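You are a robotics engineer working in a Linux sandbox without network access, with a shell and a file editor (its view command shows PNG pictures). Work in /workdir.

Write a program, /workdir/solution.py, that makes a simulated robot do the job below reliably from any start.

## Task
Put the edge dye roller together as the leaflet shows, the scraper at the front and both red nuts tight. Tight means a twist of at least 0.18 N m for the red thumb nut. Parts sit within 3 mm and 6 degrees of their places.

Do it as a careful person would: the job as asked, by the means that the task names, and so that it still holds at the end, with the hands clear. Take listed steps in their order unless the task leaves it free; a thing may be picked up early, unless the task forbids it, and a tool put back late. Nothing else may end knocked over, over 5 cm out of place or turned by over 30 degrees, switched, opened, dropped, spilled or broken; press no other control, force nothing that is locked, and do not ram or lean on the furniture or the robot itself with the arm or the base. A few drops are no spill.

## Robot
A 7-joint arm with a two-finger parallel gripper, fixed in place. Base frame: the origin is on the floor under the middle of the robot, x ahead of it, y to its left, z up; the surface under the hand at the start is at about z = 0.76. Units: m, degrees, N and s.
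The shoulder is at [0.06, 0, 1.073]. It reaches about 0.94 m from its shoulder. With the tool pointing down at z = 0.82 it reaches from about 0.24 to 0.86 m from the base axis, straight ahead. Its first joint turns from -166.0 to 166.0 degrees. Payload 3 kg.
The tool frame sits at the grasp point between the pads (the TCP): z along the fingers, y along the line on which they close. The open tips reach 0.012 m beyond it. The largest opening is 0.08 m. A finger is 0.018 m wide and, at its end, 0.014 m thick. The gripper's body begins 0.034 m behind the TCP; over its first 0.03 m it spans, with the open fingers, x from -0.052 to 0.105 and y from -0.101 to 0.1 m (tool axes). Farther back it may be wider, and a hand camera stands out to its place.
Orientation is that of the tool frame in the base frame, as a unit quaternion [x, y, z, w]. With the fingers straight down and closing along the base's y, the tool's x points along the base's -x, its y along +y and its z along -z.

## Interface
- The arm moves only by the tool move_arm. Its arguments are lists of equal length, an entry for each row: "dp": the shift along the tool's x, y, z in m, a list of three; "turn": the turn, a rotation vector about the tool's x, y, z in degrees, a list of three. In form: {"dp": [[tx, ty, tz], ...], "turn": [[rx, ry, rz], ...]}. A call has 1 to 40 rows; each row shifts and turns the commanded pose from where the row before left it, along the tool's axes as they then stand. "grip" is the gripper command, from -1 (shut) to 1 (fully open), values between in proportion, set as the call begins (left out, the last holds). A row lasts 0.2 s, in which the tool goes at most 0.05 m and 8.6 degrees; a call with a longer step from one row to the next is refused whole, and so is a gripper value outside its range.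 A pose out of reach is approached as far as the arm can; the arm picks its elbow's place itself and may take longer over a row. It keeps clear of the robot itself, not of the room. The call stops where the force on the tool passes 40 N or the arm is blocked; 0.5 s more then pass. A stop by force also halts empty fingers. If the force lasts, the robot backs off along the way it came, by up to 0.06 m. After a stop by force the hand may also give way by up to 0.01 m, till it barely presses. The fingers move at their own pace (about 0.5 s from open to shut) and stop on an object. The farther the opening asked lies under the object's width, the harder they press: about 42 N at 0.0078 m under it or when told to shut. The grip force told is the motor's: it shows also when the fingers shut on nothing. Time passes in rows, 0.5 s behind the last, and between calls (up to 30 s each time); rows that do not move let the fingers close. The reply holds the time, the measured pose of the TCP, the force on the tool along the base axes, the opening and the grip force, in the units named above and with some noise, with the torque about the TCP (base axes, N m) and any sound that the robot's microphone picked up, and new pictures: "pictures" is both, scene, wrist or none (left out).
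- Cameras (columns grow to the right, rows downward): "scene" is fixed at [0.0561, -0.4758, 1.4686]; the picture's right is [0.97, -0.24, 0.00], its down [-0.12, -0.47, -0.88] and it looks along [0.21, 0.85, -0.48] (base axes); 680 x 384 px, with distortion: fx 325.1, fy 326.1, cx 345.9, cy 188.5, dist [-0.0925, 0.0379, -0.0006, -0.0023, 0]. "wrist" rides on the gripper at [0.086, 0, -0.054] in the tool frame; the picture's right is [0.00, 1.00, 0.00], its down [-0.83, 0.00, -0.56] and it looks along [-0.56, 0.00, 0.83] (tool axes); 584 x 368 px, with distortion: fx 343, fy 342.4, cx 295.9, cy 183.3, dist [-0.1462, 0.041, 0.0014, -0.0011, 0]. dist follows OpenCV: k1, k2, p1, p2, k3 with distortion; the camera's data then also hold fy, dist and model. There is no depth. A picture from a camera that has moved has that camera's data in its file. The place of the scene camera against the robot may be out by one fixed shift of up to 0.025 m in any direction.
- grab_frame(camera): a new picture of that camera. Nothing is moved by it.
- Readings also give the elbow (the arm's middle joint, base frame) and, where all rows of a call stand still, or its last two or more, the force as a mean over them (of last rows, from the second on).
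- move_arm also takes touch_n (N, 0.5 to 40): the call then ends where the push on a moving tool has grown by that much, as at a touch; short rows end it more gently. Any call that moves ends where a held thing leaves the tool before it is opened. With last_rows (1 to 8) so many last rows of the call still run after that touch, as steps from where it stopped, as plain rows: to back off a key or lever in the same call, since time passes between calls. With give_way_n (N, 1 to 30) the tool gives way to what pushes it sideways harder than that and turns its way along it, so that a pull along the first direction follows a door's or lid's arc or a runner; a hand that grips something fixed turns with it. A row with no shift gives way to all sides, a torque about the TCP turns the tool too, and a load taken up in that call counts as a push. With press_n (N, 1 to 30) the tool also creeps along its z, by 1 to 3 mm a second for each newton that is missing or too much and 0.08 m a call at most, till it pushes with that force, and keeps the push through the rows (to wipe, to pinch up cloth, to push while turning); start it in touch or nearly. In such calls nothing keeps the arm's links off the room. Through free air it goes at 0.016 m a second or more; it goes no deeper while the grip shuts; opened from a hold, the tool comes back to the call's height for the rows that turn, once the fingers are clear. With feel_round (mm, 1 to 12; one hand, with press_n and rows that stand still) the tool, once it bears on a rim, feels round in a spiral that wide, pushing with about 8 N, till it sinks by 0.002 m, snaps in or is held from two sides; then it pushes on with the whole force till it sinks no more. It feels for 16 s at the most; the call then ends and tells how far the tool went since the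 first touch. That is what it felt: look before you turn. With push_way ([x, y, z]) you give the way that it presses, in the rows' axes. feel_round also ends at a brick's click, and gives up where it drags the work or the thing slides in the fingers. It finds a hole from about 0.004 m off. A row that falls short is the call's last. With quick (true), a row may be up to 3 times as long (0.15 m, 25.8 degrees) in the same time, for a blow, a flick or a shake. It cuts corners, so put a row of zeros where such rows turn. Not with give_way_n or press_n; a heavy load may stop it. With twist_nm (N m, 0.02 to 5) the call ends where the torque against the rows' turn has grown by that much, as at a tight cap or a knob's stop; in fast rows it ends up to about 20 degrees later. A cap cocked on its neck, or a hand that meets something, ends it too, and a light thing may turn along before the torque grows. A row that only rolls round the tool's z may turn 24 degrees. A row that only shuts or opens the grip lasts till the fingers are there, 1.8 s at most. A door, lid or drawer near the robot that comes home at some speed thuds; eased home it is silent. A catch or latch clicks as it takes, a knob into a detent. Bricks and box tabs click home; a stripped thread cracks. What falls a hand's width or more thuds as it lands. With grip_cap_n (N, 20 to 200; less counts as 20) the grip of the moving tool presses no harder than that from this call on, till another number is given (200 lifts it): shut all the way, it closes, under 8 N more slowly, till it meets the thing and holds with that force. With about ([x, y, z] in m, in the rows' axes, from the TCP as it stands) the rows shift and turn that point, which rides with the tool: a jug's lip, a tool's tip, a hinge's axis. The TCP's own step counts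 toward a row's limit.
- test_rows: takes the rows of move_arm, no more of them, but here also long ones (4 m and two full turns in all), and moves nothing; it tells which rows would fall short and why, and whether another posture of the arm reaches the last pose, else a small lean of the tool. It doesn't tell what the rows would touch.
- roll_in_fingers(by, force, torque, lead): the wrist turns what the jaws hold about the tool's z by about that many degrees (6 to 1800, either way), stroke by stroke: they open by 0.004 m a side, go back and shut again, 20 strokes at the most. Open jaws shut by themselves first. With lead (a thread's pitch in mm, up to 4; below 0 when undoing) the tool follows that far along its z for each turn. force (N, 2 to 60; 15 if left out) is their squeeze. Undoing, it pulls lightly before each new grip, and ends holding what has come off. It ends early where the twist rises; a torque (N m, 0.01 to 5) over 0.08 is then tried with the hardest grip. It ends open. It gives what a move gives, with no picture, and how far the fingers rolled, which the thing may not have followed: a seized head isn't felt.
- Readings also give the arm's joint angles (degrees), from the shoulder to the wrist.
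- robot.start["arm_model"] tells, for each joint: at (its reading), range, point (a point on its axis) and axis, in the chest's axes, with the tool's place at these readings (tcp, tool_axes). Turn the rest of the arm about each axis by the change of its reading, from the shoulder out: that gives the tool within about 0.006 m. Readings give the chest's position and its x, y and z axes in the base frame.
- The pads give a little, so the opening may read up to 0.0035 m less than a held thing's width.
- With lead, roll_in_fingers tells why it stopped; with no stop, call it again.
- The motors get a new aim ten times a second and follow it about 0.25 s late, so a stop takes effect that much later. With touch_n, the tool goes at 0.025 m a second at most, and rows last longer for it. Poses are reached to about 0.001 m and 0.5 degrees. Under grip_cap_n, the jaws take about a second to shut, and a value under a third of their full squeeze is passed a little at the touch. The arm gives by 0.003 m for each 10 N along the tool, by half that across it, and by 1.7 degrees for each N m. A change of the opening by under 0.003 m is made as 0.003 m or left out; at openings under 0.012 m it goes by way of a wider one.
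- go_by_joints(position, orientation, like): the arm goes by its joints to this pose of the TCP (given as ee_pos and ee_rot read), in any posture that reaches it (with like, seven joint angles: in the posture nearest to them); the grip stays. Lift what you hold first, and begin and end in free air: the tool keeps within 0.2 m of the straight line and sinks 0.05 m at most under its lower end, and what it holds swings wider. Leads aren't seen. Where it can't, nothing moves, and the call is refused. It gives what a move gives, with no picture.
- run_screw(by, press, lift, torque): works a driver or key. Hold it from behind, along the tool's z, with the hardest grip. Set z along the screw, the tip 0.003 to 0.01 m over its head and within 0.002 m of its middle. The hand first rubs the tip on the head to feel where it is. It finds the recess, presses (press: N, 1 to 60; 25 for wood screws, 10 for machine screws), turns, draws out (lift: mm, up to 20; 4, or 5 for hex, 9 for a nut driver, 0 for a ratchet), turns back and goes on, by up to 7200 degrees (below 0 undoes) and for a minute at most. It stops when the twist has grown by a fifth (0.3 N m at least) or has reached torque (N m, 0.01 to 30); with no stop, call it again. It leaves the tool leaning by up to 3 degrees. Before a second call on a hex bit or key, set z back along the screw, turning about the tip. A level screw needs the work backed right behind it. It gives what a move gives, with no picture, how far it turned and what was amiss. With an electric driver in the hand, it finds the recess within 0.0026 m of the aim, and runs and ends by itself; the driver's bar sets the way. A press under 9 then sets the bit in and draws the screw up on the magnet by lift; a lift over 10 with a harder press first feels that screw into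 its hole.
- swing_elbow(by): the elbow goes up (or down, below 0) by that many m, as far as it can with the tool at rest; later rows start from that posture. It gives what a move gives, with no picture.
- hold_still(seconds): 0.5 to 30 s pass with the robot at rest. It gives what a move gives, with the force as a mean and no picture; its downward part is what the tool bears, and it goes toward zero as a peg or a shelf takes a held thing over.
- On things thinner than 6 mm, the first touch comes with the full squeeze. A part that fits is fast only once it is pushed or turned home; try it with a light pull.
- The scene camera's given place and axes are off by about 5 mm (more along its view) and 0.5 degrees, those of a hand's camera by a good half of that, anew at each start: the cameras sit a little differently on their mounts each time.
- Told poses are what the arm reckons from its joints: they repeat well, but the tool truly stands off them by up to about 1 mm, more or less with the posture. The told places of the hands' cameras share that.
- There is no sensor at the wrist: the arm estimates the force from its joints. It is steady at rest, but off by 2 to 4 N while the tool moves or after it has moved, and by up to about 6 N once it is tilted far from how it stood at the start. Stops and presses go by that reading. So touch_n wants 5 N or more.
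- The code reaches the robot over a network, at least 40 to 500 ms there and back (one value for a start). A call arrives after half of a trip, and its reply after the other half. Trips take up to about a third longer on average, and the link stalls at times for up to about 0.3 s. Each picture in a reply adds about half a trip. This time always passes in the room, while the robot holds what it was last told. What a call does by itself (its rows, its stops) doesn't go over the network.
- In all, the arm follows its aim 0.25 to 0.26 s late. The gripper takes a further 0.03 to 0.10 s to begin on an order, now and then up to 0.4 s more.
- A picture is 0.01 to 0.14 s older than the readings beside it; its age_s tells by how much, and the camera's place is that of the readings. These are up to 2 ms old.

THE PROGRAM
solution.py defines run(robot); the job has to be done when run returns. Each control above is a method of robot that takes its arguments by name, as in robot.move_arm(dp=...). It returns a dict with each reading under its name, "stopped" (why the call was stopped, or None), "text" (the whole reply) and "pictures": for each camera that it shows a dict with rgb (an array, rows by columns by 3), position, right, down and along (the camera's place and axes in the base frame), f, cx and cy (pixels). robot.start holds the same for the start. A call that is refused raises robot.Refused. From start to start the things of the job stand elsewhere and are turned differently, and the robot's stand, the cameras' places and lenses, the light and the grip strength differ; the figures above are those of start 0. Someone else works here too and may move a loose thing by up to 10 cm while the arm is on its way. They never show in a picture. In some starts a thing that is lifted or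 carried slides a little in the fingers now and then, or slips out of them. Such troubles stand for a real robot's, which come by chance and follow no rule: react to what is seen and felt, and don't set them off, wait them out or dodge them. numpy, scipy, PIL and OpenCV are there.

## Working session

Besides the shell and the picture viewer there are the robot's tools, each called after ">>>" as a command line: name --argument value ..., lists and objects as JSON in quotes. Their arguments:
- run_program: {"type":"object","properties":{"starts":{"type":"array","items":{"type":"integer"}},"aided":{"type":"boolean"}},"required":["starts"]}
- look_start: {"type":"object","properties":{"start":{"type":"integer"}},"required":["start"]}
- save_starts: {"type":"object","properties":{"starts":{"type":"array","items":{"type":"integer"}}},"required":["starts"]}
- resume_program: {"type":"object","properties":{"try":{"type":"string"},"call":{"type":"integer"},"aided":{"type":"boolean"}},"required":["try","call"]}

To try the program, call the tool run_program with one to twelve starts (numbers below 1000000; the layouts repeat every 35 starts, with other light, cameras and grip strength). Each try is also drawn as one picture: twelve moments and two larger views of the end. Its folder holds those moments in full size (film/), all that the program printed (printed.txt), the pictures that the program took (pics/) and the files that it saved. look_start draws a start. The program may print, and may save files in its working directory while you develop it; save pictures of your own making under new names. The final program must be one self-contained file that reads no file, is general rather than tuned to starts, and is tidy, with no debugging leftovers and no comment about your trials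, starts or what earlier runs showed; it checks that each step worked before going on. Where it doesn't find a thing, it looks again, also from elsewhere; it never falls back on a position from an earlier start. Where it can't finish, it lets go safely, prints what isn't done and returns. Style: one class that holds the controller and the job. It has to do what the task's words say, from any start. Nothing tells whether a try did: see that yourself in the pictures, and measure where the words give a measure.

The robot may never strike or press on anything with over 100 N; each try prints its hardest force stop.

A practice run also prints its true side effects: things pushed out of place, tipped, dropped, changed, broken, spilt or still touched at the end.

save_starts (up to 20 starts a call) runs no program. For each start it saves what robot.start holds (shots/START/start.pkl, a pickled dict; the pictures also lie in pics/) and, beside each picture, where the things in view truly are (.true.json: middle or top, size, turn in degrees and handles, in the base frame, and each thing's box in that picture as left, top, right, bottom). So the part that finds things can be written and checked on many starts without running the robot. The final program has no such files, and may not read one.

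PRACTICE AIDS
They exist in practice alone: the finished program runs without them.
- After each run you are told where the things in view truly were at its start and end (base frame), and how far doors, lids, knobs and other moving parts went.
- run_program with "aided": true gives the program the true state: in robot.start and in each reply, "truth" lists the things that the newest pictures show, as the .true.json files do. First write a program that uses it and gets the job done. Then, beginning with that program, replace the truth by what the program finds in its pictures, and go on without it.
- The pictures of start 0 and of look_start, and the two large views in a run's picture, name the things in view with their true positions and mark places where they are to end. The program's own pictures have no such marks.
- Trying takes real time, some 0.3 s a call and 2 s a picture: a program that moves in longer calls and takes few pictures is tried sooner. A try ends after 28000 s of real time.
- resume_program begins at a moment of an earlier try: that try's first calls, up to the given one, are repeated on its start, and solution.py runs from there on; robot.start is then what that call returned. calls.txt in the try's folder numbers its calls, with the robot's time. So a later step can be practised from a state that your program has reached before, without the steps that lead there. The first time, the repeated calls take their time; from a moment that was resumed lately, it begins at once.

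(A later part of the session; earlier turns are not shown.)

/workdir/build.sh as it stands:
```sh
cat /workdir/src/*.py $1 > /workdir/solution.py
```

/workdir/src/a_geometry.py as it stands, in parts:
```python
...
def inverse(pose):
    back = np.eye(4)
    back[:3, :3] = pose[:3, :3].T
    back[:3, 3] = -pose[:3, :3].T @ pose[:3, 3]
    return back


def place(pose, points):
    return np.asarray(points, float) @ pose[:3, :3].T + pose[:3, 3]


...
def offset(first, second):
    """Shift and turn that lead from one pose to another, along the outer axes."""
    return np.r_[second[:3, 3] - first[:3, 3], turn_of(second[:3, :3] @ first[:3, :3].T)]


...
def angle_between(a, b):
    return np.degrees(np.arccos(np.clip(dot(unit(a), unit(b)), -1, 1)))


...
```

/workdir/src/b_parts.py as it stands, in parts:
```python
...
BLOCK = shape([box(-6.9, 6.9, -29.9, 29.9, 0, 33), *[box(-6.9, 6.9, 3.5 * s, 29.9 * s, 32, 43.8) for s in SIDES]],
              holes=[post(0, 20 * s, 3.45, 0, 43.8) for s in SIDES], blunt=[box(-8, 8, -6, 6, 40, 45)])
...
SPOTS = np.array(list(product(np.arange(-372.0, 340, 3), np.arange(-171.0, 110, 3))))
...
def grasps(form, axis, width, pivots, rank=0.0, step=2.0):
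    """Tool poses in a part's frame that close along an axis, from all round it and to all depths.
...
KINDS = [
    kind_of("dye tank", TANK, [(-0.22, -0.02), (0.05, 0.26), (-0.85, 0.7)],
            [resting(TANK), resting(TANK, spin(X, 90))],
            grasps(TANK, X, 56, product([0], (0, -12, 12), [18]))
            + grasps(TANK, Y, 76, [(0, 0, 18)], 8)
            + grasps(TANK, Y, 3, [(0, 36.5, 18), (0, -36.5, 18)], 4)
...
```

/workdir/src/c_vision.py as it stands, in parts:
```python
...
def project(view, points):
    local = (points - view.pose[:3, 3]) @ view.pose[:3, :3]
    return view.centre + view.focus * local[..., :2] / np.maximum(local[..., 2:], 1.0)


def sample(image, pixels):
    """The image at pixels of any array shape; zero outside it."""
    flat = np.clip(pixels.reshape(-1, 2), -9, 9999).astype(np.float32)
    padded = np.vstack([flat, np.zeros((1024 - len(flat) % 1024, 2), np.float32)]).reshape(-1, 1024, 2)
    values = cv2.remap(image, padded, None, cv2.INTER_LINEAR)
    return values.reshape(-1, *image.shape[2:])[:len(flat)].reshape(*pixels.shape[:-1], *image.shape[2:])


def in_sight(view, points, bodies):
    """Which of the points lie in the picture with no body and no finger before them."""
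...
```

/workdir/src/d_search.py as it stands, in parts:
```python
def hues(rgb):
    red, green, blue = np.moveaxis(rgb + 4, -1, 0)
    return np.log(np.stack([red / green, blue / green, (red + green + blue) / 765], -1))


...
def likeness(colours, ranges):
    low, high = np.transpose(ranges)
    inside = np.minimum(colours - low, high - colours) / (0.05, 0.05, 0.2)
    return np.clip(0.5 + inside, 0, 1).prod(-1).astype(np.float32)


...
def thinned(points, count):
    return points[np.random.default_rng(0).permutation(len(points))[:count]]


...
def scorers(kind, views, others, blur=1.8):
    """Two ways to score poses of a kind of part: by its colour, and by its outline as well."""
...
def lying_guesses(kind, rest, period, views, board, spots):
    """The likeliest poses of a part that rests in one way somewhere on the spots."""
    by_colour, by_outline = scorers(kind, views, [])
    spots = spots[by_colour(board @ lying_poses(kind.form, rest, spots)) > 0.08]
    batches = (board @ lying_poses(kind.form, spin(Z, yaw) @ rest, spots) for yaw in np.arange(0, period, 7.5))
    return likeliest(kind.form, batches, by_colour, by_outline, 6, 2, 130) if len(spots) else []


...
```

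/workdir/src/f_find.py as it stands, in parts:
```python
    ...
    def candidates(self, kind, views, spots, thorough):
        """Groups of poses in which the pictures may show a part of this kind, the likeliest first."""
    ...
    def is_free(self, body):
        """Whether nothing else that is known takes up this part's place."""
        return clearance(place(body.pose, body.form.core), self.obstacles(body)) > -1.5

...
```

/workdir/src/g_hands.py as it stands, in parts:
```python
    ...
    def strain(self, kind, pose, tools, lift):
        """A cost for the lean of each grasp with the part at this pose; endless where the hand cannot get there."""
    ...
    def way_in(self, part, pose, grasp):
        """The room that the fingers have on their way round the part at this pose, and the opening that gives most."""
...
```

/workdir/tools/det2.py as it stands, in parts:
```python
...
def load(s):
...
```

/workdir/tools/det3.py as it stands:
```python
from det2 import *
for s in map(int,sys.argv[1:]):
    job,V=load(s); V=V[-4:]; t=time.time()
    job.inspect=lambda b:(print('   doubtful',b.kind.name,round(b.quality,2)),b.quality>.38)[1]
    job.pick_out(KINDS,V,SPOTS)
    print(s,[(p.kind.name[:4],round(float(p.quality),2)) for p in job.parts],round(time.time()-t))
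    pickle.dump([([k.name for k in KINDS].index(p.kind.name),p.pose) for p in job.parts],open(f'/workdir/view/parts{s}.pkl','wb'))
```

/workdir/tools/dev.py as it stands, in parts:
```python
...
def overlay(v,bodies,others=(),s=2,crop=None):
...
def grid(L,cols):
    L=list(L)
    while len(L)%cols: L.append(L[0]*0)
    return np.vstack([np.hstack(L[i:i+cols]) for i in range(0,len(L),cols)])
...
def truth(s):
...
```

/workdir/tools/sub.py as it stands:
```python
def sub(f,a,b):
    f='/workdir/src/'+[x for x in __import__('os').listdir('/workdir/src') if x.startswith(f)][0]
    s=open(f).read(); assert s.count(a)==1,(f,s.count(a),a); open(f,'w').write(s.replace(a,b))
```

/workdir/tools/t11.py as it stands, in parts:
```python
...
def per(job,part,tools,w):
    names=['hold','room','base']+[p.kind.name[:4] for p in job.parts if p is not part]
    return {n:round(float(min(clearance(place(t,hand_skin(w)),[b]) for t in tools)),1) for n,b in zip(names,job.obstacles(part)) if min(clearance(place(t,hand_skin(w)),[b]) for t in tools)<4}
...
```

```bash
cd /workdir/tools; export OMP_NUM_THREADS=1 OPENBLAS_NUM_THREADS=1; cat > /tmp/t.py <<'E'
from det2 import *
import dev
for s in (12,14):
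    job,V=load(s); V=V[-4:]; kind=KINDS[2]
    bc,bo=scorers(kind,V,[])
    for p in lying_guesses(kind,*kind.rests[0],V,job.board,SPOTS): print(s,offset(job.board,p)[[2,5]],place(inverse(job.board),p[:3,3]),bc(p[None]),100*bo(p[None]))
    for k,p in pickle.load(open(f'/tmp/old/parts{s}.pkl','rb')):
        if k==2: print(' true',place(inverse(job.board),p[:3,3]),bc(p[None]),100*bo(p[None]))
    print([place(inverse(job.board),b.pose[:3,3]) for b in truth(s)[1] if b.name=='block'])
    if s==12: L=[overlay(V[0],[],s=1.2)]
    else: L+=[overlay(V[0],[],s=1.2)]
cv2.imwrite('/workdir/view/a.png',grid(L,2))
E
PYTHONPATH=.:$PYTHONPATH python /tmp/t.py
```

```text
12 [  0.  127.5] [-168. -135.    0.] [0.97] [22.13]
12 [-9. 90.] [ 198. -141.   -9.] [0.52] [22.11]
12 [-9. 90.] [ 168. -141.   -9.] [0.48] [21.16]
12 [-9. 90.] [ 138. -141.   -9.] [0.42] [22.41]
12 [-9. 90.] [ 219. -141.   -9.] [0.48] [19.73]
12 [-9. 90.] [ 243. -141.   -9.] [0.43] [21.71]
 true [-169.14 -133.88   -0.28] [0.96] [31.46]
 true [-300.1    41.47   -0.17] [0.45] [15.93]
[array([-169.52, -134.03,   -1.58]), array([-301.45,   41.02,   -1.58])]
14 [ 0. 90.] [-177. -120.    0.] [0.96] [27.63]
14 [ 0. 90.] [-156. -120.    0.] [0.83] [9.92]
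 true [-178.21 -119.95   -0.72] [0.95] [31.24]
[array([-177.36, -119.74,   -1.43]), array([-126.13,   38.55,   -1.43])]
```

View /workdir/view/a.png

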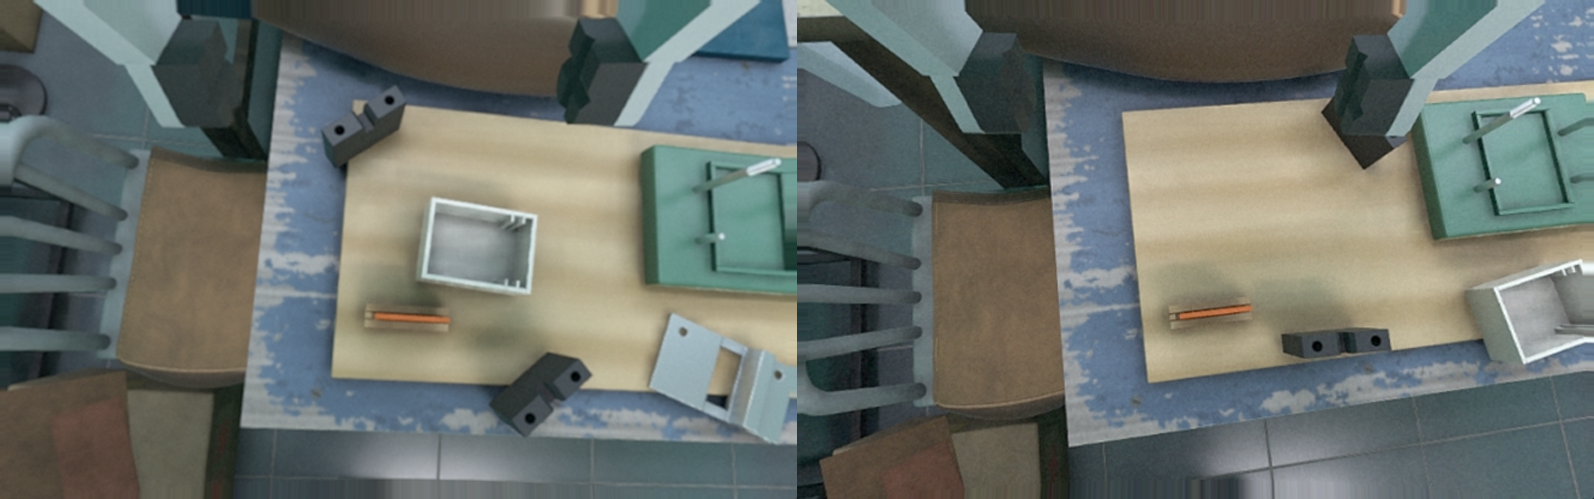

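```bash
cd /workdir/tools; export OMP_NUM_THREADS=1 OPENBLAS_NUM_THREADS=1; cat > /tmp/e.py <<'E'
from sub import sub
sub('d_','by_outline, 6, 2, 130)','by_outline, 16, 2, 130)')
sub('d_','0.3 * found[0][0]','0.25 * found[0][0]')
E
PYTHONPATH=. python /tmp/e.py; (python det3.py 12 3 34 > /tmp/d0.txt & python det3.py 14 13 21 > /tmp/d1.txt; wait) ; cat /tmp/d0.txt /tmp/d1.txt | tr -d "'(),"; cp /tmp/old/*.pkl ../view/; (python plan.py 0 3 5 7 10 21 > /tmp/d0.txt & python plan.py 1 4 25 30 32 > /tmp/d1.txt; wait); cat /tmp/d0.txt /tmp/d1.txt | sed 's/ r0.0//g; s/\[[^]]*\]//g' | cut -c1-420; cd ..; sh build.sh exp/drop.py
```

```text
   doubtful bearing block 0.32
   doubtful bearing block 0.32
   doubtful bearing block 0.31
   doubtful bearing block 0.3
12 [dye  0.64 scra 0.64 bear 0.64 roll 0.57 fenc 0.68 thum 0.69 thum 0.68] 28
   doubtful bearing block 0.39
3 [dye  0.65 scra 0.56 bear 0.71 roll 0.55 fenc 0.69 thum 0.68 thum 0.68 bear 0.39] 26
   doubtful roller 0.45
34 [dye  0.63 scra 0.61 bear 0.67 bear 0.67 fenc 0.65 thum 0.69 thum 0.68 roll 0.45] 21
14 [dye  0.71 scra 0.66 bear 0.68 roll 0.62 fenc 0.72 thum 0.71 thum 0.71] 27
   doubtful roller 0.43
13 [dye  0.65 scra 0.61 bear 0.7 bear 0.65 fenc 0.68 thum 0.7 thum 0.68 roll 0.43] 19
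21 [dye  0.61 scra 0.64 bear 0.64 bear 0.61 roll 0.57 fenc 0.71 thum 0.67 thum 0.67] 19
0 dye  w56 c11 o74 lean12/11  | scra w48 c13 o66 lean6/5  | bear w60 c9 o78 lean6/5  | bear w60 c9 o78 lean5/5  | roll w16 c14 o34 lean0/0  | fenc w60 c14 o72 lean0/0  | thum w27 c9 o45 lean0/0  | stroke 0 180 | thum w27 c10 o45 lean11/12  | stroke 0 180
3 dye  w56 c17 o74 lean0/0  | scra w48 c13 o66 lean3/5  | bear w60 c9 o78 lean5/5  | bearPARK w44 c60 o62 lean5/5  14s | bear w60 c28 o78 lean53/36  | roll w16 c14 o34 lean0/0  | fenc w60 c14 o72 lean0/0  | thum w27 c9 o45 lean1/0  | stroke 0 180 | thum w27 c9 o45 lean7/6  | stroke 0 180
5 dye  w56 c15 o74 lean18/17  | scra w48 c13 o66 lean2/5  | bear w60 c8 o78 lean5/5  | bear w60 c9 o78 lean6/5  | roll w16 c14 o34 lean0/0  | fencPARK w11 c46 o29 lean30/29  7s | fenc w60 c14 o78 lean0/0  | thum w27 c9 o45 lean0/0  | stroke 0 180 | thum w27 c30 o45 lean42/42  | stroke 3 54
7 dye  w56 c13 o74 lean11/11  | scra w48 c13 o66 lean5/5  | bear w60 c9 o78 lean12/5  | bear w60 c10 o78 lean16/11  | roll w16 c14 o34 lean0/0  | fenc w60 c17 o78 lean12/11  | thum w27 c9 o45 lean0/0  | stroke 0 180 | thum w27 c26 o45 lean36/36  | stroke 0 180
10 dye  w56 c13 o74 lean18/17  | scra w48 c13 o66 lean6/5  | bear w60 c8 o78 lean5/5  | bear w60 c10 o78 lean5/5  | roll w16 c15 o34 lean0/0  | fenc w60 c14 o72 lean0/0  | thum w27 c8 o45 lean0/0  | stroke 0 180 | thum w27 c10 o45 lean12/12  | stroke 0 180
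21 dye  w56 c12 o74 lean18/17  | scra w48 c13 o66 lean4/5  | bear w60 c8 o78 lean5/5  | bear w60 c8 o78 lean6/5  | roll w16 c14 o34 lean0/0  | fenc w60 c17 o67 lean0/0  | thum w27 c9 o45 lean0/0  | stroke 0 180 | thum w27 c27 o45 lean36/36  | stroke 0 180
1 dye  w56 c12 o74 lean18/17  | scra w48 c13 o66 lean5/5  | bear w60 c8 o78 lean6/5  | bear w60 c8 o78 lean6/5  | roll w16 c14 o34 lean0/0  | fenc w60 c24 o72 lean29/30  | thum w27 c9 o45 lean5/5  | stroke 0 180 | thum w27 c26 o45 lean35/36  | stroke 0 180
4 dye  w56 c13 o74 lean17/17  | scra w48 c13 o66 lean5/5  | bear w60 c9 o78 lean5/5  | bear w60 c10 o78 lean14/5  | roll w16 c14 o34 lean0/0  | fenc w60 c24 o78 lean29/30  | thum w27 c10 o45 lean5/5  | stroke 0 180 | thum w27 c14 o45 lean18/18  | stroke 0 180
25 dye  w56 c13 o68 lean12/11  | scra w48 c13 o66 lean5/5  | bear w60 c8 o78 lean5/5  | bear w60 c8 o78 lean5/5  | roll w16 c14 o34 lean0/0  | fenc w60 c19 o78 lean18/17  | thum w27 c8 o45 lean0/0  | stroke 0 180 | thum w27 c26 o45 lean36/36  | stroke 0 180
30 dye  w56 c13 o74 lean6/5  | scra w48 c15 o60 lean5/5  | bear w60 c9 o78 lean5/5  | bear w60 c9 o78 lean6/5  | roll w16 c14 o34 lean0/0  | fenc w11 c39 o29 lean12/11  | thum w27 c9 o45 lean5/5  | stroke 0 180 | thum w27 c29 o45 lean35/36  | stroke 0 180
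32 dye  w56 c14 o74 lean5/5  | scra w48 c13 o66 lean4/5  | bear w60 c9 o78 lean0/0  | bear w60 c9 o78 lean1/0  | roll w16 c14 o34 lean0/0  | fenc w60 c15 o72 lean0/0  | thum w27 c9 o45 lean1/0  | stroke 0 180 | thum w27 c16 o45 lean24/24  | stroke 0 180
```

```bash
cd /workdir/tools; export OMP_NUM_THREADS=1 OPENBLAS_NUM_THREADS=1; cat > /tmp/t.py <<'E'
from det2 import *
A=[]
for s in range(35):
    job,V=load(s); V=V[-4:]; kind=KINDS[2]
    for k,p in pickle.load(open(f'/tmp/old/parts{s}.pkl','rb')):
        if k==2:
            inside=place(p,thinned(kind.coloured,100))
            c=np.vstack([hues(sample(v.rgb,project(v,inside[in_sight(v,inside,[job.base])])))-v.wood for v in V])
            A.append(c)
            l=likeness(c,kind.colour).mean()
            if l<.8: print(s,round(l,2),np.percentile(c,[10,50,90],axis=0).T.round(2).tolist())
print(np.percentile(np.vstack(A),[1,5,50,95,99],axis=0).T)
job,V=load(12); V=V[-4:]
P=place(job.board,[(x,y,z) for x in range(130,250,5) for y in (-160,-150,-141,-130) for z in (10,20,30)])
c=np.vstack([hues(sample(v.rgb,project(v,P[in_sight(v,P,[job.base])])))-v.wood for v in V]); c=c[likeness(c,kind.colour)>.4]
print(np.percentile(c,[5,50,95],axis=0).T)
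E
PYTHONPATH=.:$PYTHONPATH python /tmp/t.py
```

```text
3 0.56 [[-0.19, -0.14, -0.13], [0.29, 0.33, 0.34], [-0.84, -0.58, -0.52]]
6 0.78 [[-0.23, -0.17, -0.11], [0.08, 0.28, 0.33], [-1.65, -1.15, -0.55]]
12 0.77 [[-0.29, -0.16, -0.12], [0.11, 0.26, 0.32], [-1.6, -1.21, -0.53]]
23 0.76 [[-0.27, -0.15, -0.11], [0.07, 0.25, 0.31], [-1.6, -1.42, -0.46]]
32 0.77 [[-0.3, -0.16, -0.11], [0.07, 0.28, 0.33], [-1.78, -1.51, -0.48]]
[[-0.49 -0.33 -0.17 -0.08 -0.04]
 [ 0.02  0.07  0.26  0.33  0.39]
 [-2.89 -1.87 -1.18 -0.63 -0.53]]
[[-0.34 -0.32 -0.27]
 [ 0.35  0.4   0.41]
 [-0.73 -0.67 -0.6 ]]
```

```bash
cd /workdir/tools; export OMP_NUM_THREADS=1 OPENBLAS_NUM_THREADS=1; cat > /tmp/e.py <<'E'
from sub import sub
sub('b_','[(-0.45, 0.05), (-0.06, 0.42), (-3.5, -0.6)]','[(-0.45, 0.05), (-0.06, 0.38), (-3.5, -0.42)]')
E
PYTHONPATH=. python /tmp/e.py; cat > /tmp/t.py <<'E'
from det2 import *
for s in map(int,sys.argv[1:]):
    job,V=load(s); V=V[-4:]
    job.inspect=lambda b:False
    G=sorted([b for g in job.candidates(KINDS[2],V,SPOTS,False) for b in g if job.is_free(b)],key=lambda b:-b.quality)
    T=[place(b.pose,BLOCK.middle) for b in truth(s)[1] if b.name=='block']
    print(s,[round(float(max([b.quality for b in G if np.linalg.norm(place(b.pose,BLOCK.middle)-t)<6] or [0])),2) for t in T],'false %.2f'%max([b.quality for b in G if all(np.linalg.norm(place(b.pose,BLOCK.middle)-t)>30 for t in T)] or [0]),end=' | ')
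E
(PYTHONPATH=.:$PYTHONPATH python /tmp/t.py $(seq 0 2 34) > /tmp/d0.txt & PYTHONPATH=.:$PYTHONPATH python /tmp/t.py $(seq 1 2 34) > /tmp/d1.txt; wait) ; cat /tmp/d0.txt /tmp/d1.txt; echo; (python seek.py 0 2 block > /tmp/s0.txt &  python seek.py 1 2 block > /tmp/s1.txt; wait); cat /tmp/s0.txt /tmp/s1.txt; cd ..; sh build.sh exp/drop.py
```

```text
0 [0.6, 0.7] false 0.17 | 2 [0.72, 0.76] false 0.23 | 4 [0.62, 0.67] false 0.35 | 6 [0.72, 0.68] false 0.17 | 8 [0.68, 0.73] false 0.19 | 10 [0.73, 0.73] false 0.22 | 12 [0.64, 0.62] false 0.28 | 14 [0.68, 0.73] false 0.20 | 16 [0.75, 0.73] false 0.21 | 18 [0.7, 0.76] false 0.23 | 20 [0.74, 0.73] false 0.22 | 22 [0.72, 0.68] false 0.17 | 24 [0.66, 0.7] false 0.17 | 26 [0.73, 0.74] false 0.26 | 28 [0.7, 0.73] false 0.21 | 30 [0.71, 0.75] false 0.28 | 32 [0.69, 0.64] false 0.33 | 34 [0.67, 0.67] false 0.21 | 1 [0.76, 0.74] false 0.26 | 3 [0.71, 0.57] false 0.22 | 5 [0.61, 0.71] false 0.18 | 7 [0.62, 0.64] false 0.23 | 9 [0.65, 0.67] false 0.19 | 11 [0.69, 0.72] false 0.22 | 13 [0.65, 0.7] false 0.16 | 15 [0.66, 0.72] false 0.18 | 17 [0.69, 0.61] false 0.19 | 19 [0.61, 0.68] false 0.19 | 21 [0.61, 0.64] false 0.25 | 23 [0.71, 0.63] false 0.18 | 25 [0.69, 0.71] false 0.26 | 27 [0.63, 0.7] false 0.20 | 29 [0.7, 0.74] false 0.22 | 31 [0.67, 0.68] false 0.19 | 33 [0.7, 0.7] false 0.19 | 
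OK   024_start22 46 bearing block 90 [(0.7, 2, 0), (0.7, 2, 0)] wrong 0.31 16s
OK   024_start30 35 bearing block 90 [(0.72, 2, 0), (0.72, 2, 0)] wrong 0.38 17s
OK   025_start18 44 bearing block 0 [(0.76, 2, 0), (0.76, 2, 0)] wrong 0.19 17s
OK   025_start6 37 bearing block 0 [(0.73, 1, 0), (0.73, 1, 0)] wrong 0.01 17s
OK   025_start9 69 bearing block 0 [(0.71, 1, 0), (0.71, 1, 0)] wrong 0.40 25s
OK   023_start3 56 bearing block 0 [(0.57, 1, 0), (0.57, 1, 0)] wrong 0.28 18s
OK   024_start30 77 bearing block 0 [(0.74, 2, 0), (0.74, 2, 0)] wrong 0.23 17s
OK   025_start20 68 bearing block 87 [(0.69, 2, 0), (0.69, 2, 0)] wrong 0.40 21s
OK   025_start6 46 bearing block 0 [(0.67, 1, 0), (0.67, 1, 0)] wrong 0.35 23s
```

>>> run_program --starts '[1,4,7,10,12,13,16,19]' --aided true

```text
start 1: the program ran to its end; ended at 1054 s after 396 calls; force stops 1, the hardest at 40 N; side effects: none; picture: runs/029_start1/film.png
truly, at the start (base frame, m): dye tank middle [0.621, 0.326, 0.784], turned 40.0 degrees; orange scraper middle [0.429, 0.557, 0.788], turned -45.0 degrees; bearing block middle [0.531, 0.466, 0.791], turned -34.0 degrees; bearing block middle [0.503, 0.589, 0.791], turned -45.0 degrees; brass roller middle [0.737, 0.256, 0.794], turned -45.0 degrees; fence plate middle [0.811, 0.331, 0.777], turned -45.0 degrees; red thumb nut middle [0.807, 0.186, 0.781], turned -45.0 degrees; red thumb nut middle [0.882, 0.253, 0.781], turned -45.0 degrees
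truly, at the end (base frame, m): dye tank middle [0.677, 0.437, 0.804], turned -45.0 degrees; orange scraper middle [0.504, 0.475, 0.77], turned -150.0 degrees; bearing block middle [0.561, 0.534, 0.791], turned -90.0 degrees; bearing block middle [0.503, 0.589, 0.791], turned -45.0 degrees; dye roller board middle [0.655, 0.415, 0.778], turned -45.0 degrees; dye roller base middle [0.677, 0.437, 0.81], turned -45.0 degrees; suede shoulder bag middle [0.701, 0.86, 0.788]
[c61 p20] DROP scraper [-17.77 -28.81  88.31]
[c64 p20] MISHAP the scraper slipped out of the fingers
[c112 p38] MISHAP the base is not where it was
[c135 p47] UNSEATED dye tank
[c168 p57] NO GRASP scraper
[c172 p59] PARK bearing block 6.64 78 [  0.   0.  18. 180.   0.   0.] [ 89.97 -93.14   0.36   0.     0.   -15.24]
[c182 p60] DROP bearing block [ 31.53 -89.51  89.47]
[c185 p60] MISHAP the bearing block slipped out of the fingers
[c209 p71] NO GRASP scraper
[c213 p73] PARK bearing block 7.0 32 [  0.     0.    20.   127.28 127.28   0.  ] [-150.39  -11.91   -0.1     0.      0.    134.7 ]
[c239 p80] PARK scraper 95.79 55 [  0.    12.72  21.7   78.03 -78.03  63.18] [-244.15  -79.81   13.4    80.87  -46.86  -46.86]
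[c264 p87] PARK scraper 50.98 66 [  0.     5.29  37.28 106.65 106.65 -34.65] [-130.67  -99.03   -0.1    -0.     -0.   -135.3 ]
[c290 p94] MISHAP the scraper is not where it was
[c314 p105] PARK scraper 90.94 55 [  0.    11.    19.    69.28 -69.28  69.28] [-279.36  -89.31   13.37   69.35   69.17   69.17]
[c339 p112] PARK scraper 53.23 66 [  0.     5.29   0.72  28.19 -28.19  86.76] [-130.38  -99.04   37.87  143.05  109.26    0.  ]
[c362 p119] MISHAP the scraper is not where it was
[c386 p130] PARK scraper 103.82 66 [  0.    11.    19.    69.28  69.28 -69.28] [-279.51  -89.22   13.45   69.36   69.17   69.17]
[c393 p131] MISHAP the scraper was not gripped
Stopped, because the scraper was not gripped. Not done: scraper, bearing block, bearing block, roller, fence plate, thumb nut, thumb nut.

start 4: the program ran to its end; ended at 2176 s after 804 calls; force stops 0; side effects: none; picture: runs/029_start4/film.png
truly, at the start (base frame, m): dye tank middle [0.556, 0.395, 0.784], turned 114.0 degrees; orange scraper middle [0.429, 0.556, 0.788], turned -45.0 degrees; bearing block middle [0.421, 0.489, 0.789], turned 104.0 degrees; bearing block middle [0.445, 0.628, 0.791], turned -146.0 degrees; brass roller middle [0.737, 0.256, 0.794], turned -45.0 degrees; fence plate middle [0.811, 0.33, 0.777], turned -45.0 degrees; red thumb nut middle [0.808, 0.185, 0.781], turned -45.0 degrees; red thumb nut middle [0.851, 0.206, 0.781], turned -67.0 degrees
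truly, at the end (base frame, m): dye tank middle [0.677, 0.436, 0.804], turned -45.0 degrees; orange scraper middle [0.66, 0.418, 0.812], turned 135.0 degrees; bearing block middle [0.708, 0.406, 0.811], turned 135.0 degrees; bearing block middle [0.647, 0.466, 0.811], turned 135.0 degrees; brass roller middle [0.759, 0.269, 0.792], turned 178.0 degrees; fence plate middle [0.811, 0.33, 0.777], turned -45.0 degrees; red thumb nut middle [0.808, 0.185, 0.781], turned -45.0 degrees; red thumb nut middle [0.851, 0.205, 0.781], turned -67.0 degrees; dye roller base middle [0.677, 0.436, 0.81], turned -45.0 degrees; dye roller board middle [0.656, 0.415, 0.778], turned -45.0 degrees; cobbler's hammer middle [0.988, 0.478, 0.774], turned -84.0 degrees; dye roller leaflet middle [1.113, 0.087, 0.893], turned -42.0 degrees
[c33 p12] DROP dye tank [-36.97 -72.05  72.59]
[c36 p12] MISHAP the dye tank slipped out of the fingers
[c99 p32] DROP scraper [-73.32 -43.5   84.65]
[c102 p32] MISHAP the scraper slipped out of the fingers
[c134 p47] NO GRASP scraper
[c134 p47] PARK scraper 17.87 21 [  1.   0.  30.  -0. -90.  -0.] [-18.97 -95.86  24.32 121.78 -11.19 121.25]
[c203 p64] DROP bearing block [-42.21   0.75 125.58]
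[c206 p64] MISHAP the bearing block slipped out of the fingers
[c264 p87] MISHAP the bearing block does not lie in the fingers as it should
[c287 p96] UNSEATED scraper
[c291 p98] MISHAP the scraper is not where it was
[c318 p110] MISHAP the scraper is not where it was
[c370 p127] MISHAP the bearing block is not where it was
[c404 p143] MISHAP the bearing block is not where it was
[c440 p160] MISHAP the bearing block is not where it was
[c500 p183] PARK bearing block 66.95 78 [-14.   0.  16.   0.  90.   0.] [-280.1  -101.77   19.51  -23.62   87.73   23.62]
[c523 p190] PARK bearing block 37.92 78 [ -5.88   0.    38.09   0.   144.     0.  ] [-241.39    6.96    0.61    0.      0.     45.18]
[c590 p208] DROP roller [ 52.39 -25.84 119.94]
[c593 p208] MISHAP the roller slipped out of the fingers
[c621 p220] NO GRASP roller
[c621 p220] MISHAP there is no way to grip the roller
[c639 p228] NO GRASP roller
[c639 p228] MISHAP there is no way to grip the roller
[c657 p236] NO GRASP roller
[c657 p236] MISHAP there is no way to grip the roller
[c675 p244] NO GRASP roller
[c675 p244] MISHAP there is no way to grip the roller
[c693 p252] NO GRASP roller
[c693 p252] MISHAP there is no way to grip the roller
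[c711 p260] NO GRASP roller
[c711 p260] MISHAP there is no way to grip the roller
[c729 p268] NO GRASP roller
[c729 p268] MISHAP there is no way to grip the roller
[c747 p276] NO GRASP roller
[c747 p276] MISHAP there is no way to grip the roller
[c765 p284] NO GRASP roller
[c765 p284] MISHAP there is no way to grip the roller
[c783 p292] NO GRASP roller
[c783 p292] MISHAP there is no way to grip the roller
[c801 p300] NO GRASP roller
[c801 p300] MISHAP there is no way to grip the roller
Stopped, because there is no way to grip the roller. Not done: roller, fence plate, thumb nut, thumb nut.

start 7: the program ran to its end; ended at 2185 s after 724 calls; force stops 0; side effects: dr block0 on the floor; picture: runs/029_start7/film.png
truly, at the start (base frame, m): dye tank middle [0.594, 0.522, 0.784], turned 122.0 degrees; orange scraper middle [0.464, 0.521, 0.788], turned -45.0 degrees; bearing block middle [0.592, 0.308, 0.788], turned -27.0 degrees; bearing block middle [0.498, 0.411, 0.789], turned -32.0 degrees; brass roller middle [0.772, 0.221, 0.794], turned -45.0 degrees; fence plate middle [0.868, 0.278, 0.777], turned -145.0 degrees; red thumb nut middle [0.843, 0.15, 0.781], turned -45.0 degrees; red thumb nut middle [0.917, 0.217, 0.781], turned -45.0 degrees
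truly, at the end (base frame, m): dye tank middle [0.712, 0.402, 0.804], turned -45.0 degrees; orange scraper middle [0.695, 0.384, 0.812], turned -45.0 degrees; bearing block middle [0.686, -0.024, 0.007], turned 1.0 degrees; bearing block middle [0.683, 0.431, 0.811], turned 135.0 degrees; fence plate middle [0.868, 0.278, 0.777], turned -145.0 degrees; dye roller board middle [0.691, 0.38, 0.778], turned -45.0 degrees; dye roller base middle [0.712, 0.401, 0.81], turned -45.0 degrees
[c33 p12] DROP dye tank [-154.9     1.64  126.73]
[c36 p12] MISHAP the dye tank slipped out of the fingers
[c80 p27] MISHAP the dye tank slipped out of the fingers
[c120 p41] DROP scraper [-203.64  -77.06   73.49]
[c123 p41] MISHAP the scraper slipped out of the fingers
[c191 p62] DROP bearing block [ -16.8  -150.59   42.4 ]
[c194 p62] MISHAP the bearing block slipped out of the fingers
[c251 p84] MISHAP the bearing block is not where it was
[c297 p106] MISHAP the bearing block is not where it was
[c343 p128] MISHAP the bearing block is not where it was
[c385 p148] MISHAP the bearing block is not where it was
[c427 p168] MISHAP the bearing block is not where it was
[c469 p188] MISHAP the bearing block is not where it was
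[c511 p208] MISHAP the bearing block is not where it was
[c553 p228] MISHAP the bearing block is not where it was
[c595 p248] MISHAP the bearing block is not where it was
[c637 p268] MISHAP the bearing block is not where it was
[c679 p288] MISHAP the bearing block is not where it was
[c721 p308] MISHAP the bearing block is not where it was
Stopped, because the bearing block is not where it was. Not done: bearing block, roller, fence plate, thumb nut, thumb nut.

start 10: the program ran to its end; ended at 847 s after 426 calls; force stops 0; side effects: none; picture: runs/029_start10/film.png
truly, at the start (base frame, m): dye tank middle [0.445, 0.41, 0.784], turned 133.0 degrees; orange scraper middle [0.323, 0.592, 0.788], turned -45.0 degrees; bearing block middle [0.434, 0.537, 0.791], turned -122.0 degrees; bearing block middle [0.349, 0.619, 0.791], turned 15.0 degrees; brass roller middle [0.62, 0.281, 0.791], turned -165.0 degrees; fence plate middle [0.7, 0.382, 0.777], turned -35.0 degrees; red thumb nut middle [0.701, 0.221, 0.781], turned -45.0 degrees; red thumb nut middle [0.776, 0.288, 0.781], turned -45.0 degrees; dye roller board middle [0.549, 0.45, 0.778], turned -45.0 degrees; dye roller base middle [0.571, 0.472, 0.81], turned -45.0 degrees
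truly, at the end (base frame, m): dye tank middle [0.571, 0.472, 0.804], turned -45.0 degrees; orange scraper middle [0.553, 0.455, 0.812], turned -45.0 degrees; bearing block middle [0.601, 0.442, 0.811], turned -45.0 degrees; bearing block middle [0.541, 0.501, 0.811], turned -45.0 degrees; brass roller middle [0.571, 0.472, 0.825], turned -45.0 degrees; fence plate middle [0.57, 0.472, 0.841], turned -45.0 degrees; red thumb nut middle [0.615, 0.456, 0.855], turned -14.0 degrees; red thumb nut middle [0.555, 0.515, 0.855], turned -28.0 degrees; dye roller base middle [0.571, 0.472, 0.81], turned -45.0 degrees; dye roller board middle [0.549, 0.45, 0.778], turned -45.0 degrees; cobbler's hammer middle [0.882, 0.513, 0.774], turned -84.0 degrees
[c31 p12] DROP dye tank [ -41.77 -120.03   97.59]
[c34 p12] MISHAP the dye tank slipped out of the fingers
[c100 p33] DROP scraper [-186.33  -72.15   93.2 ]
[c103 p33] MISHAP the scraper slipped out of the fingers
[c226 p74] DROP roller [167.51 -97.99  51.51]
[c229 p74] MISHAP the roller slipped out of the fingers
[c314 p102] DROP thumb nut [160.5  -46.93  91.93]
[c317 p102] MISHAP the thumb nut slipped out of the fingers
[c350 p114] DROP thumb nut [156.33 -39.99  36.82]
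[c353 p114] MISHAP the thumb nut slipped out of the fingers
The dye roller is assembled.

start 12: the program ran to its end; ended at 955 s after 313 calls; force stops 0; side effects: none; picture: runs/029_start12/film.png
truly, at the start (base frame, m): dye tank middle [0.534, 0.455, 0.784], turned 40.0 degrees; orange scraper middle [0.464, 0.451, 0.788], turned -45.0 degrees; bearing block middle [0.498, 0.355, 0.791], turned -94.0 degrees; bearing block middle [0.529, 0.572, 0.791], turned -97.0 degrees; brass roller middle [0.772, 0.15, 0.794], turned -45.0 degrees; fence plate middle [0.618, 0.252, 0.777], turned -65.0 degrees; red thumb nut middle [0.843, 0.08, 0.781], turned -45.0 degrees; red thumb nut middle [0.895, 0.116, 0.781], turned -13.0 degrees
truly, at the end (base frame, m): dye tank middle [0.712, 0.33, 0.804], turned -45.0 degrees; orange scraper middle [0.596, 0.397, 0.77], turned -44.0 degrees; bearing block middle [0.498, 0.355, 0.791], turned -94.0 degrees; bearing block middle [0.529, 0.572, 0.791], turned -97.0 degrees; brass roller middle [0.772, 0.15, 0.794], turned -45.0 degrees; fence plate middle [0.618, 0.252, 0.777], turned -65.0 degrees; red thumb nut middle [0.843, 0.08, 0.781], turned -45.0 degrees; red thumb nut middle [0.895, 0.116, 0.781], turned -13.0 degrees; dye roller base middle [0.712, 0.331, 0.81], turned -45.0 degrees; dye roller board middle [0.691, 0.309, 0.778], turned -45.0 degrees; suede shoulder bag middle [0.736, 0.754, 0.788]
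[c33 p12] DROP dye tank [-115.63  -20.78  125.11]
[c36 p12] MISHAP the dye tank slipped out of the fingers
[c103 p33] DROP scraper [-129.83  -56.96   79.16]
[c106 p33] MISHAP the scraper slipped out of the fingers
[c130 p44] NO GRASP scraper
[c130 p44] MISHAP there is no way to grip the scraper
[c148 p52] NO GRASP scraper
[c148 p52] MISHAP there is no way to grip the scraper
[c166 p60] NO GRASP scraper
[c166 p60] MISHAP there is no way to grip the scraper
[c184 p68] NO GRASP scraper
[c184 p68] MISHAP there is no way to grip the scraper
[c202 p76] NO GRASP scraper
[c202 p76] MISHAP there is no way to grip the scraper
[c220 p84] NO GRASP scraper
[c220 p84] MISHAP there is no way to grip the scraper
[c238 p92] NO GRASP scraper
[c238 p92] MISHAP there is no way to grip the scraper
[c256 p100] NO GRASP scraper
[c256 p100] MISHAP there is no way to grip the scraper
[c274 p108] NO GRASP scraper
[c274 p108] MISHAP there is no way to grip the scraper
[c292 p116] NO GRASP scraper
[c292 p116] MISHAP there is no way to grip the scraper
[c310 p124] NO GRASP scraper
[c310 p124] MISHAP there is no way to grip the scraper
Stopped, because there is no way to grip the scraper. Not done: scraper, bearing block, bearing block, roller, fence plate, thumb nut, thumb nut.

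start 13: the program ran to its end; ended at 2095 s after 931 calls; force stops 0; side effects: none; picture: runs/029_start13/film.png
truly, at the start (base frame, m): dye tank middle [0.517, 0.568, 0.784], turned -121.0 degrees; orange scraper middle [0.429, 0.486, 0.788], turned -45.0 degrees; bearing block middle [0.486, 0.486, 0.791], turned 45.0 degrees; bearing block middle [0.584, 0.293, 0.791], turned -40.0 degrees; brass roller middle [0.721, 0.174, 0.791], turned 57.0 degrees; fence plate middle [0.811, 0.26, 0.777], turned -45.0 degrees; red thumb nut middle [0.808, 0.115, 0.781], turned -45.0 degrees; red thumb nut middle [0.865, 0.15, 0.781], turned -162.0 degrees; dye roller board middle [0.655, 0.344, 0.778], turned -45.0 degrees; dye roller base middle [0.677, 0.366, 0.81], turned -45.0 degrees
truly, at the end (base frame, m): dye tank middle [0.676, 0.364, 0.804], turned -46.0 degrees; orange scraper middle [0.659, 0.347, 0.812], turned 134.0 degrees; bearing block middle [0.648, 0.395, 0.811], turned -47.0 degrees; bearing block middle [0.705, 0.334, 0.811], turned -45.0 degrees; brass roller middle [0.676, 0.364, 0.825], turned 134.0 degrees; fence plate middle [0.677, 0.364, 0.841], turned -46.0 degrees; red thumb nut middle [0.72, 0.348, 0.855], turned 20.0 degrees; red thumb nut middle [0.662, 0.409, 0.855], turned -131.0 degrees; dye roller base middle [0.676, 0.364, 0.81], turned -46.0 degrees; dye roller board middle [0.655, 0.345, 0.778], turned -45.0 degrees; cobbler's hammer middle [0.988, 0.407, 0.774], turned -84.0 degrees
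[c36 p14] DROP dye tank [-254.75   28.61   59.43]
[c39 p14] MISHAP the dye tank slipped out of the fingers
[c105 p34] DROP scraper [-37.64 -33.26  88.54]
[c108 p34] MISHAP the scraper slipped out of the fingers
[c187 p59] DROP bearing block [-43.56   0.61 125.48]
[c190 p59] MISHAP the bearing block slipped out of the fingers
[c252 p82] PARK bearing block 60.24 62 [  8.82 -12.14  21.9  -86.76 -28.19  28.19] [-249.43  -70.44   18.49   46.64  -80.96   46.64]
[c301 p97] MISHAP the bearing block does not go into its place
[c348 p113] MISHAP the bearing block does not go into its place
[c369 p121] PARK bearing block 36.61 78 [  0.   0.  30.  -0. -90.  -0.] [-237.76  -90.83   18.64    0.19  -90.      0.19]
[c423 p136] MISHAP the bearing block does not go into its place
[c473 p152] MISHAP the bearing block does not go into its place
[c494 p160] PARK bearing block 37.51 78 [ -2.   0.  16.  -0. -90.  -0.] [-278.65  -82.06   18.71  110.85  -28.95  110.85]
[c534 p169] MISHAP the bearing block does not go into its place
[c555 p177] PARK bearing block 45.43 78 [   7.83    0.     31.66 -139.89   -0.    113.28] [-278.27 -103.61   18.74 -110.    -30.15 -110.  ]
[c610 p192] MISHAP the bearing block does not go into its place
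[c715 p225] DROP fence plate [ 38.59   3.41 109.55]
[c718 p225] MISHAP the fence plate slipped out of the fingers
[c779 p245] DROP thumb nut [198.19 -60.09  90.69]
[c782 p245] MISHAP the thumb nut slipped out of the fingers
[c818 p257] DROP thumb nut [ 13.66   0.73 109.99]
[c821 p257] MISHAP the thumb nut slipped out of the fingers
[c845 p268] PARK thumb nut 54.66 45.6 [  0.     7.61  17.03  55.85  55.85 -76.87] [-160.7  -120.78   13.48   42.23 -100.44 -100.44]
The dye roller is assembled.

start 16: the program ran to its end; ended at 2656 s after 983 calls; force stops 1, the hardest at 40 N; side effects: none; picture: runs/029_start16/film.png
truly, at the start (base frame, m): dye tank middle [0.431, 0.718, 0.782], turned -28.0 degrees; orange scraper middle [0.394, 0.592, 0.788], turned -45.0 degrees; bearing block middle [0.466, 0.547, 0.791], turned -68.0 degrees; bearing block middle [0.544, 0.516, 0.791], turned 128.0 degrees; brass roller middle [0.701, 0.292, 0.794], turned -45.0 degrees; fence plate middle [0.776, 0.366, 0.777], turned -45.0 degrees; red thumb nut middle [0.772, 0.221, 0.781], turned -45.0 degrees; red thumb nut middle [0.846, 0.288, 0.781], turned -45.0 degrees
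truly, at the end (base frame, m): dye tank middle [0.641, 0.472, 0.804], turned -45.0 degrees; orange scraper middle [0.624, 0.455, 0.812], turned -44.0 degrees; bearing block middle [0.671, 0.442, 0.811], turned -45.0 degrees; bearing block middle [0.611, 0.501, 0.811], turned 136.0 degrees; brass roller middle [0.641, 0.472, 0.825], turned -45.0 degrees; fence plate middle [0.641, 0.472, 0.841], turned -44.0 degrees; red thumb nut middle [0.889, 0.523, 0.772], turned 123.0 degrees; red thumb nut middle [0.625, 0.516, 0.855], turned -19.0 degrees; dye roller base middle [0.641, 0.472, 0.81], turned -45.0 degrees; dye roller board middle [0.62, 0.451, 0.778], turned -45.0 degrees; dye roller leaflet middle [1.052, 0.082, 0.893], turned -42.0 degrees; cobbler's hammer middle [0.953, 0.514, 0.774], turned -84.0 degrees
[c57 p20] DROP scraper [-166.75  -66.56   92.03]
[c60 p20] MISHAP the scraper slipped out of the fingers
[c84 p31] PARK scraper 90.46 66 [  0.    11.    19.    69.28  69.28 -69.28] [-278.87  -89.91   13.22   69.3    69.26   69.26]
[c109 p38] PARK scraper 50.86 66 [  0.     5.29   0.72  28.19 -28.19  86.76] [-59.88 -99.4   37.72 166.25  69.01   0.  ]
[c239 p75] DROP roller [170.32 -84.62  70.5 ]
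[c242 p75] MISHAP the roller slipped out of the fingers
[c325 p103] DROP thumb nut [ -4.88   7.55 110.6 ]
[c328 p103] MISHAP the thumb nut slipped out of the fingers
[c384 p126] DROP thumb nut [-42.63  19.63 116.72]
[c387 p126] MISHAP the thumb nut slipped out of the fingers
[c434 p144] MISHAP the thumb nut sticks
[c514 p183] MISHAP the thumb nut was not found
[c556 p203] MISHAP the thumb nut was not found
[c598 p223] MISHAP the thumb nut was not found
[c640 p243] MISHAP the thumb nut was not found
[c682 p263] MISHAP the thumb nut was not found
[c728 p285] MISHAP the thumb nut was not found
[c766 p303] MISHAP the thumb nut was not found
[c804 p321] MISHAP the thumb nut was not found
[c854 p345] MISHAP the thumb nut was not found
[c896 p365] MISHAP the thumb nut was not found
[c938 p385] MISHAP the thumb nut was not found
[c980 p405] MISHAP the thumb nut was not found
Stopped, because the thumb nut was not found. Not done: thumb nut.

start 19: the program ran to its end; ended at 1004 s after 475 calls; force stops 0; side effects: none; picture: runs/029_start19/film.png
truly, at the start (base frame, m): dye tank middle [0.451, 0.634, 0.784], turned -81.0 degrees; orange scraper middle [0.358, 0.557, 0.788], turned -45.0 degrees; bearing block middle [0.34, 0.517, 0.791], turned 95.0 degrees; bearing block middle [0.425, 0.448, 0.791], turned -63.0 degrees; brass roller middle [0.677, 0.251, 0.791], turned 93.0 degrees; fence plate middle [0.74, 0.331, 0.777], turned -45.0 degrees; red thumb nut middle [0.737, 0.186, 0.781], turned -45.0 degrees; red thumb nut middle [0.795, 0.214, 0.781], turned 143.0 degrees
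truly, at the end (base frame, m): dye tank middle [0.606, 0.437, 0.804], turned -46.0 degrees; orange scraper middle [0.587, 0.42, 0.812], turned -46.0 degrees; bearing block middle [0.636, 0.407, 0.811], turned 135.0 degrees; bearing block middle [0.576, 0.467, 0.811], turned -45.0 degrees; brass roller middle [0.607, 0.437, 0.825], turned 135.0 degrees; fence plate middle [0.606, 0.438, 0.841], turned -45.0 degrees; red thumb nut middle [0.59, 0.481, 0.855], turned -25.0 degrees; red thumb nut middle [0.65, 0.421, 0.855], turned 155.0 degrees; dye roller base middle [0.606, 0.437, 0.81], turned -45.0 degrees; dye roller board middle [0.585, 0.415, 0.778], turned -45.0 degrees; cobbler's hammer middle [0.918, 0.478, 0.774], turned -84.0 degrees
[c34 p14] DROP dye tank [-114.76   14.11  126.45]
[c37 p14] MISHAP the dye tank slipped out of the fingers
[c99 p34] DROP scraper [ -0.93 -24.09  89.55]
[c102 p34] MISHAP the scraper slipped out of the fingers
[c167 p55] DROP bearing block [-125.62 -103.28   79.02]
[c170 p55] MISHAP the bearing block slipped out of the fingers
[c287 p95] MISHAP the fence plate is not where it was
[c322 p107] DROP fence plate [157.32 -30.1  101.98]
[c325 p107] MISHAP the fence plate slipped out of the fingers
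[c388 p127] DROP thumb nut [123.3  -35.81  84.81]
[c391 p127] MISHAP the thumb nut slipped out of the fingers
The dye roller is assembled.
```

```bash
cd /workdir/tools; export OMP_NUM_THREADS=1 OPENBLAS_NUM_THREADS=1; cat > /tmp/t.py <<'E'
from t11 import *
L=[]
for f,k,name in (('029_start12',44,'scraper'),('029_start4',220,'roller')):
    job,v=at(f,k); part=[p for p in job.parts if p.kind.name==name][0]
    print(offset(np.eye(4),inverse(job.board)@part.pose),place(inverse(job.board)@part.pose,part.form.middle))
    L.append(overlay(v,job.parts,s=1.3))
    kind=part.kind; c,_=job.strain(kind,part.pose,kind.tools,50); u=np.flatnonzero(np.isfinite(c)); print('usable',len(u))
    for i in sorted(u,key=lambda i:c[i]+kind.costs[i])[:40:8]:
        gr=kind.grasps[i]; print('  w',gr.width,gr.tool[:3,3],'lean %d'%angle_between((part.pose@gr.tool)[:3,2],-Z),job.way_in(part,part.pose,gr),per(job,part,[part.pose@gr.tool],gr.width+7),per(job,part,[part.pose@gr.tool],gr.width))
cv2.imwrite('/workdir/view/a.png',grid(L,2))
E
PYTHONPATH=.:$PYTHONPATH python /tmp/t.py
```

```text
[-128.09  -53.62    1.33    1.43 -126.61 -127.1 ] [-128.44  -34.62    1.41]
usable 91
  w 48 [ 0. 11. 19.] lean 0 (0, 0) {'room': 3.2, 'base': 0.5, 'bear': 2.1, 'dye ': -1.1} {'room': 3.2, 'base': 0.5, 'bear': 2.1, 'dye ': -1.1}
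  w 48 [ 0. 11. 30.] lean 0 (0, 0) {'room': 3.2, 'base': 3.1, 'bear': 2.3, 'dye ': -1.1} {'room': 3.3, 'base': 3.1, 'bear': 2.3, 'dye ': -1.1}
  w 48 [ 0.   11.93  6.75] lean 6 (0, 0) {'room': 3.2, 'bear': 1.2, 'dye ': -1.1} {'room': 3.2, 'bear': 1.2, 'dye ': -1.1}
  w 48 [ 0.   12.72 27.3 ] lean 12 (0, 0) {'room': 3.4, 'base': 3.3, 'bear': 0.9, 'dye ': -1.1} {'room': 3.4, 'base': 3.3, 'bear': 0.9, 'dye ': -1.1}
  w 48 [ 0.  13.7 14.1] lean 23 (0, 0) {'room': 3.3, 'base': 2.6, 'dye ': -1.0} {'room': 3.3, 'base': 2.6, 'dye ': -1.0}
[176.2  -59.6   23.17  -9.14  22.69  42.44] [176.2  -59.6   23.17]
usable 24
  w 16 [ 0.   -5.    8.66] lean 37 (0, 0) {'room': -37.3, 'thum': -5.4} {'room': -37.3, 'thum': -5.4}
  w 16 [ 0.   -7.   12.12] lean 37 (0, 0) {'room': -39.7, 'thum': -4.9} {'room': -39.7, 'thum': -4.9}
  w 16 [ 0.   -9.99 13.75] lean 42 (0, 0) {'room': -39.0, 'thum': -5.2} {'room': -39.0, 'thum': -5.2}
```

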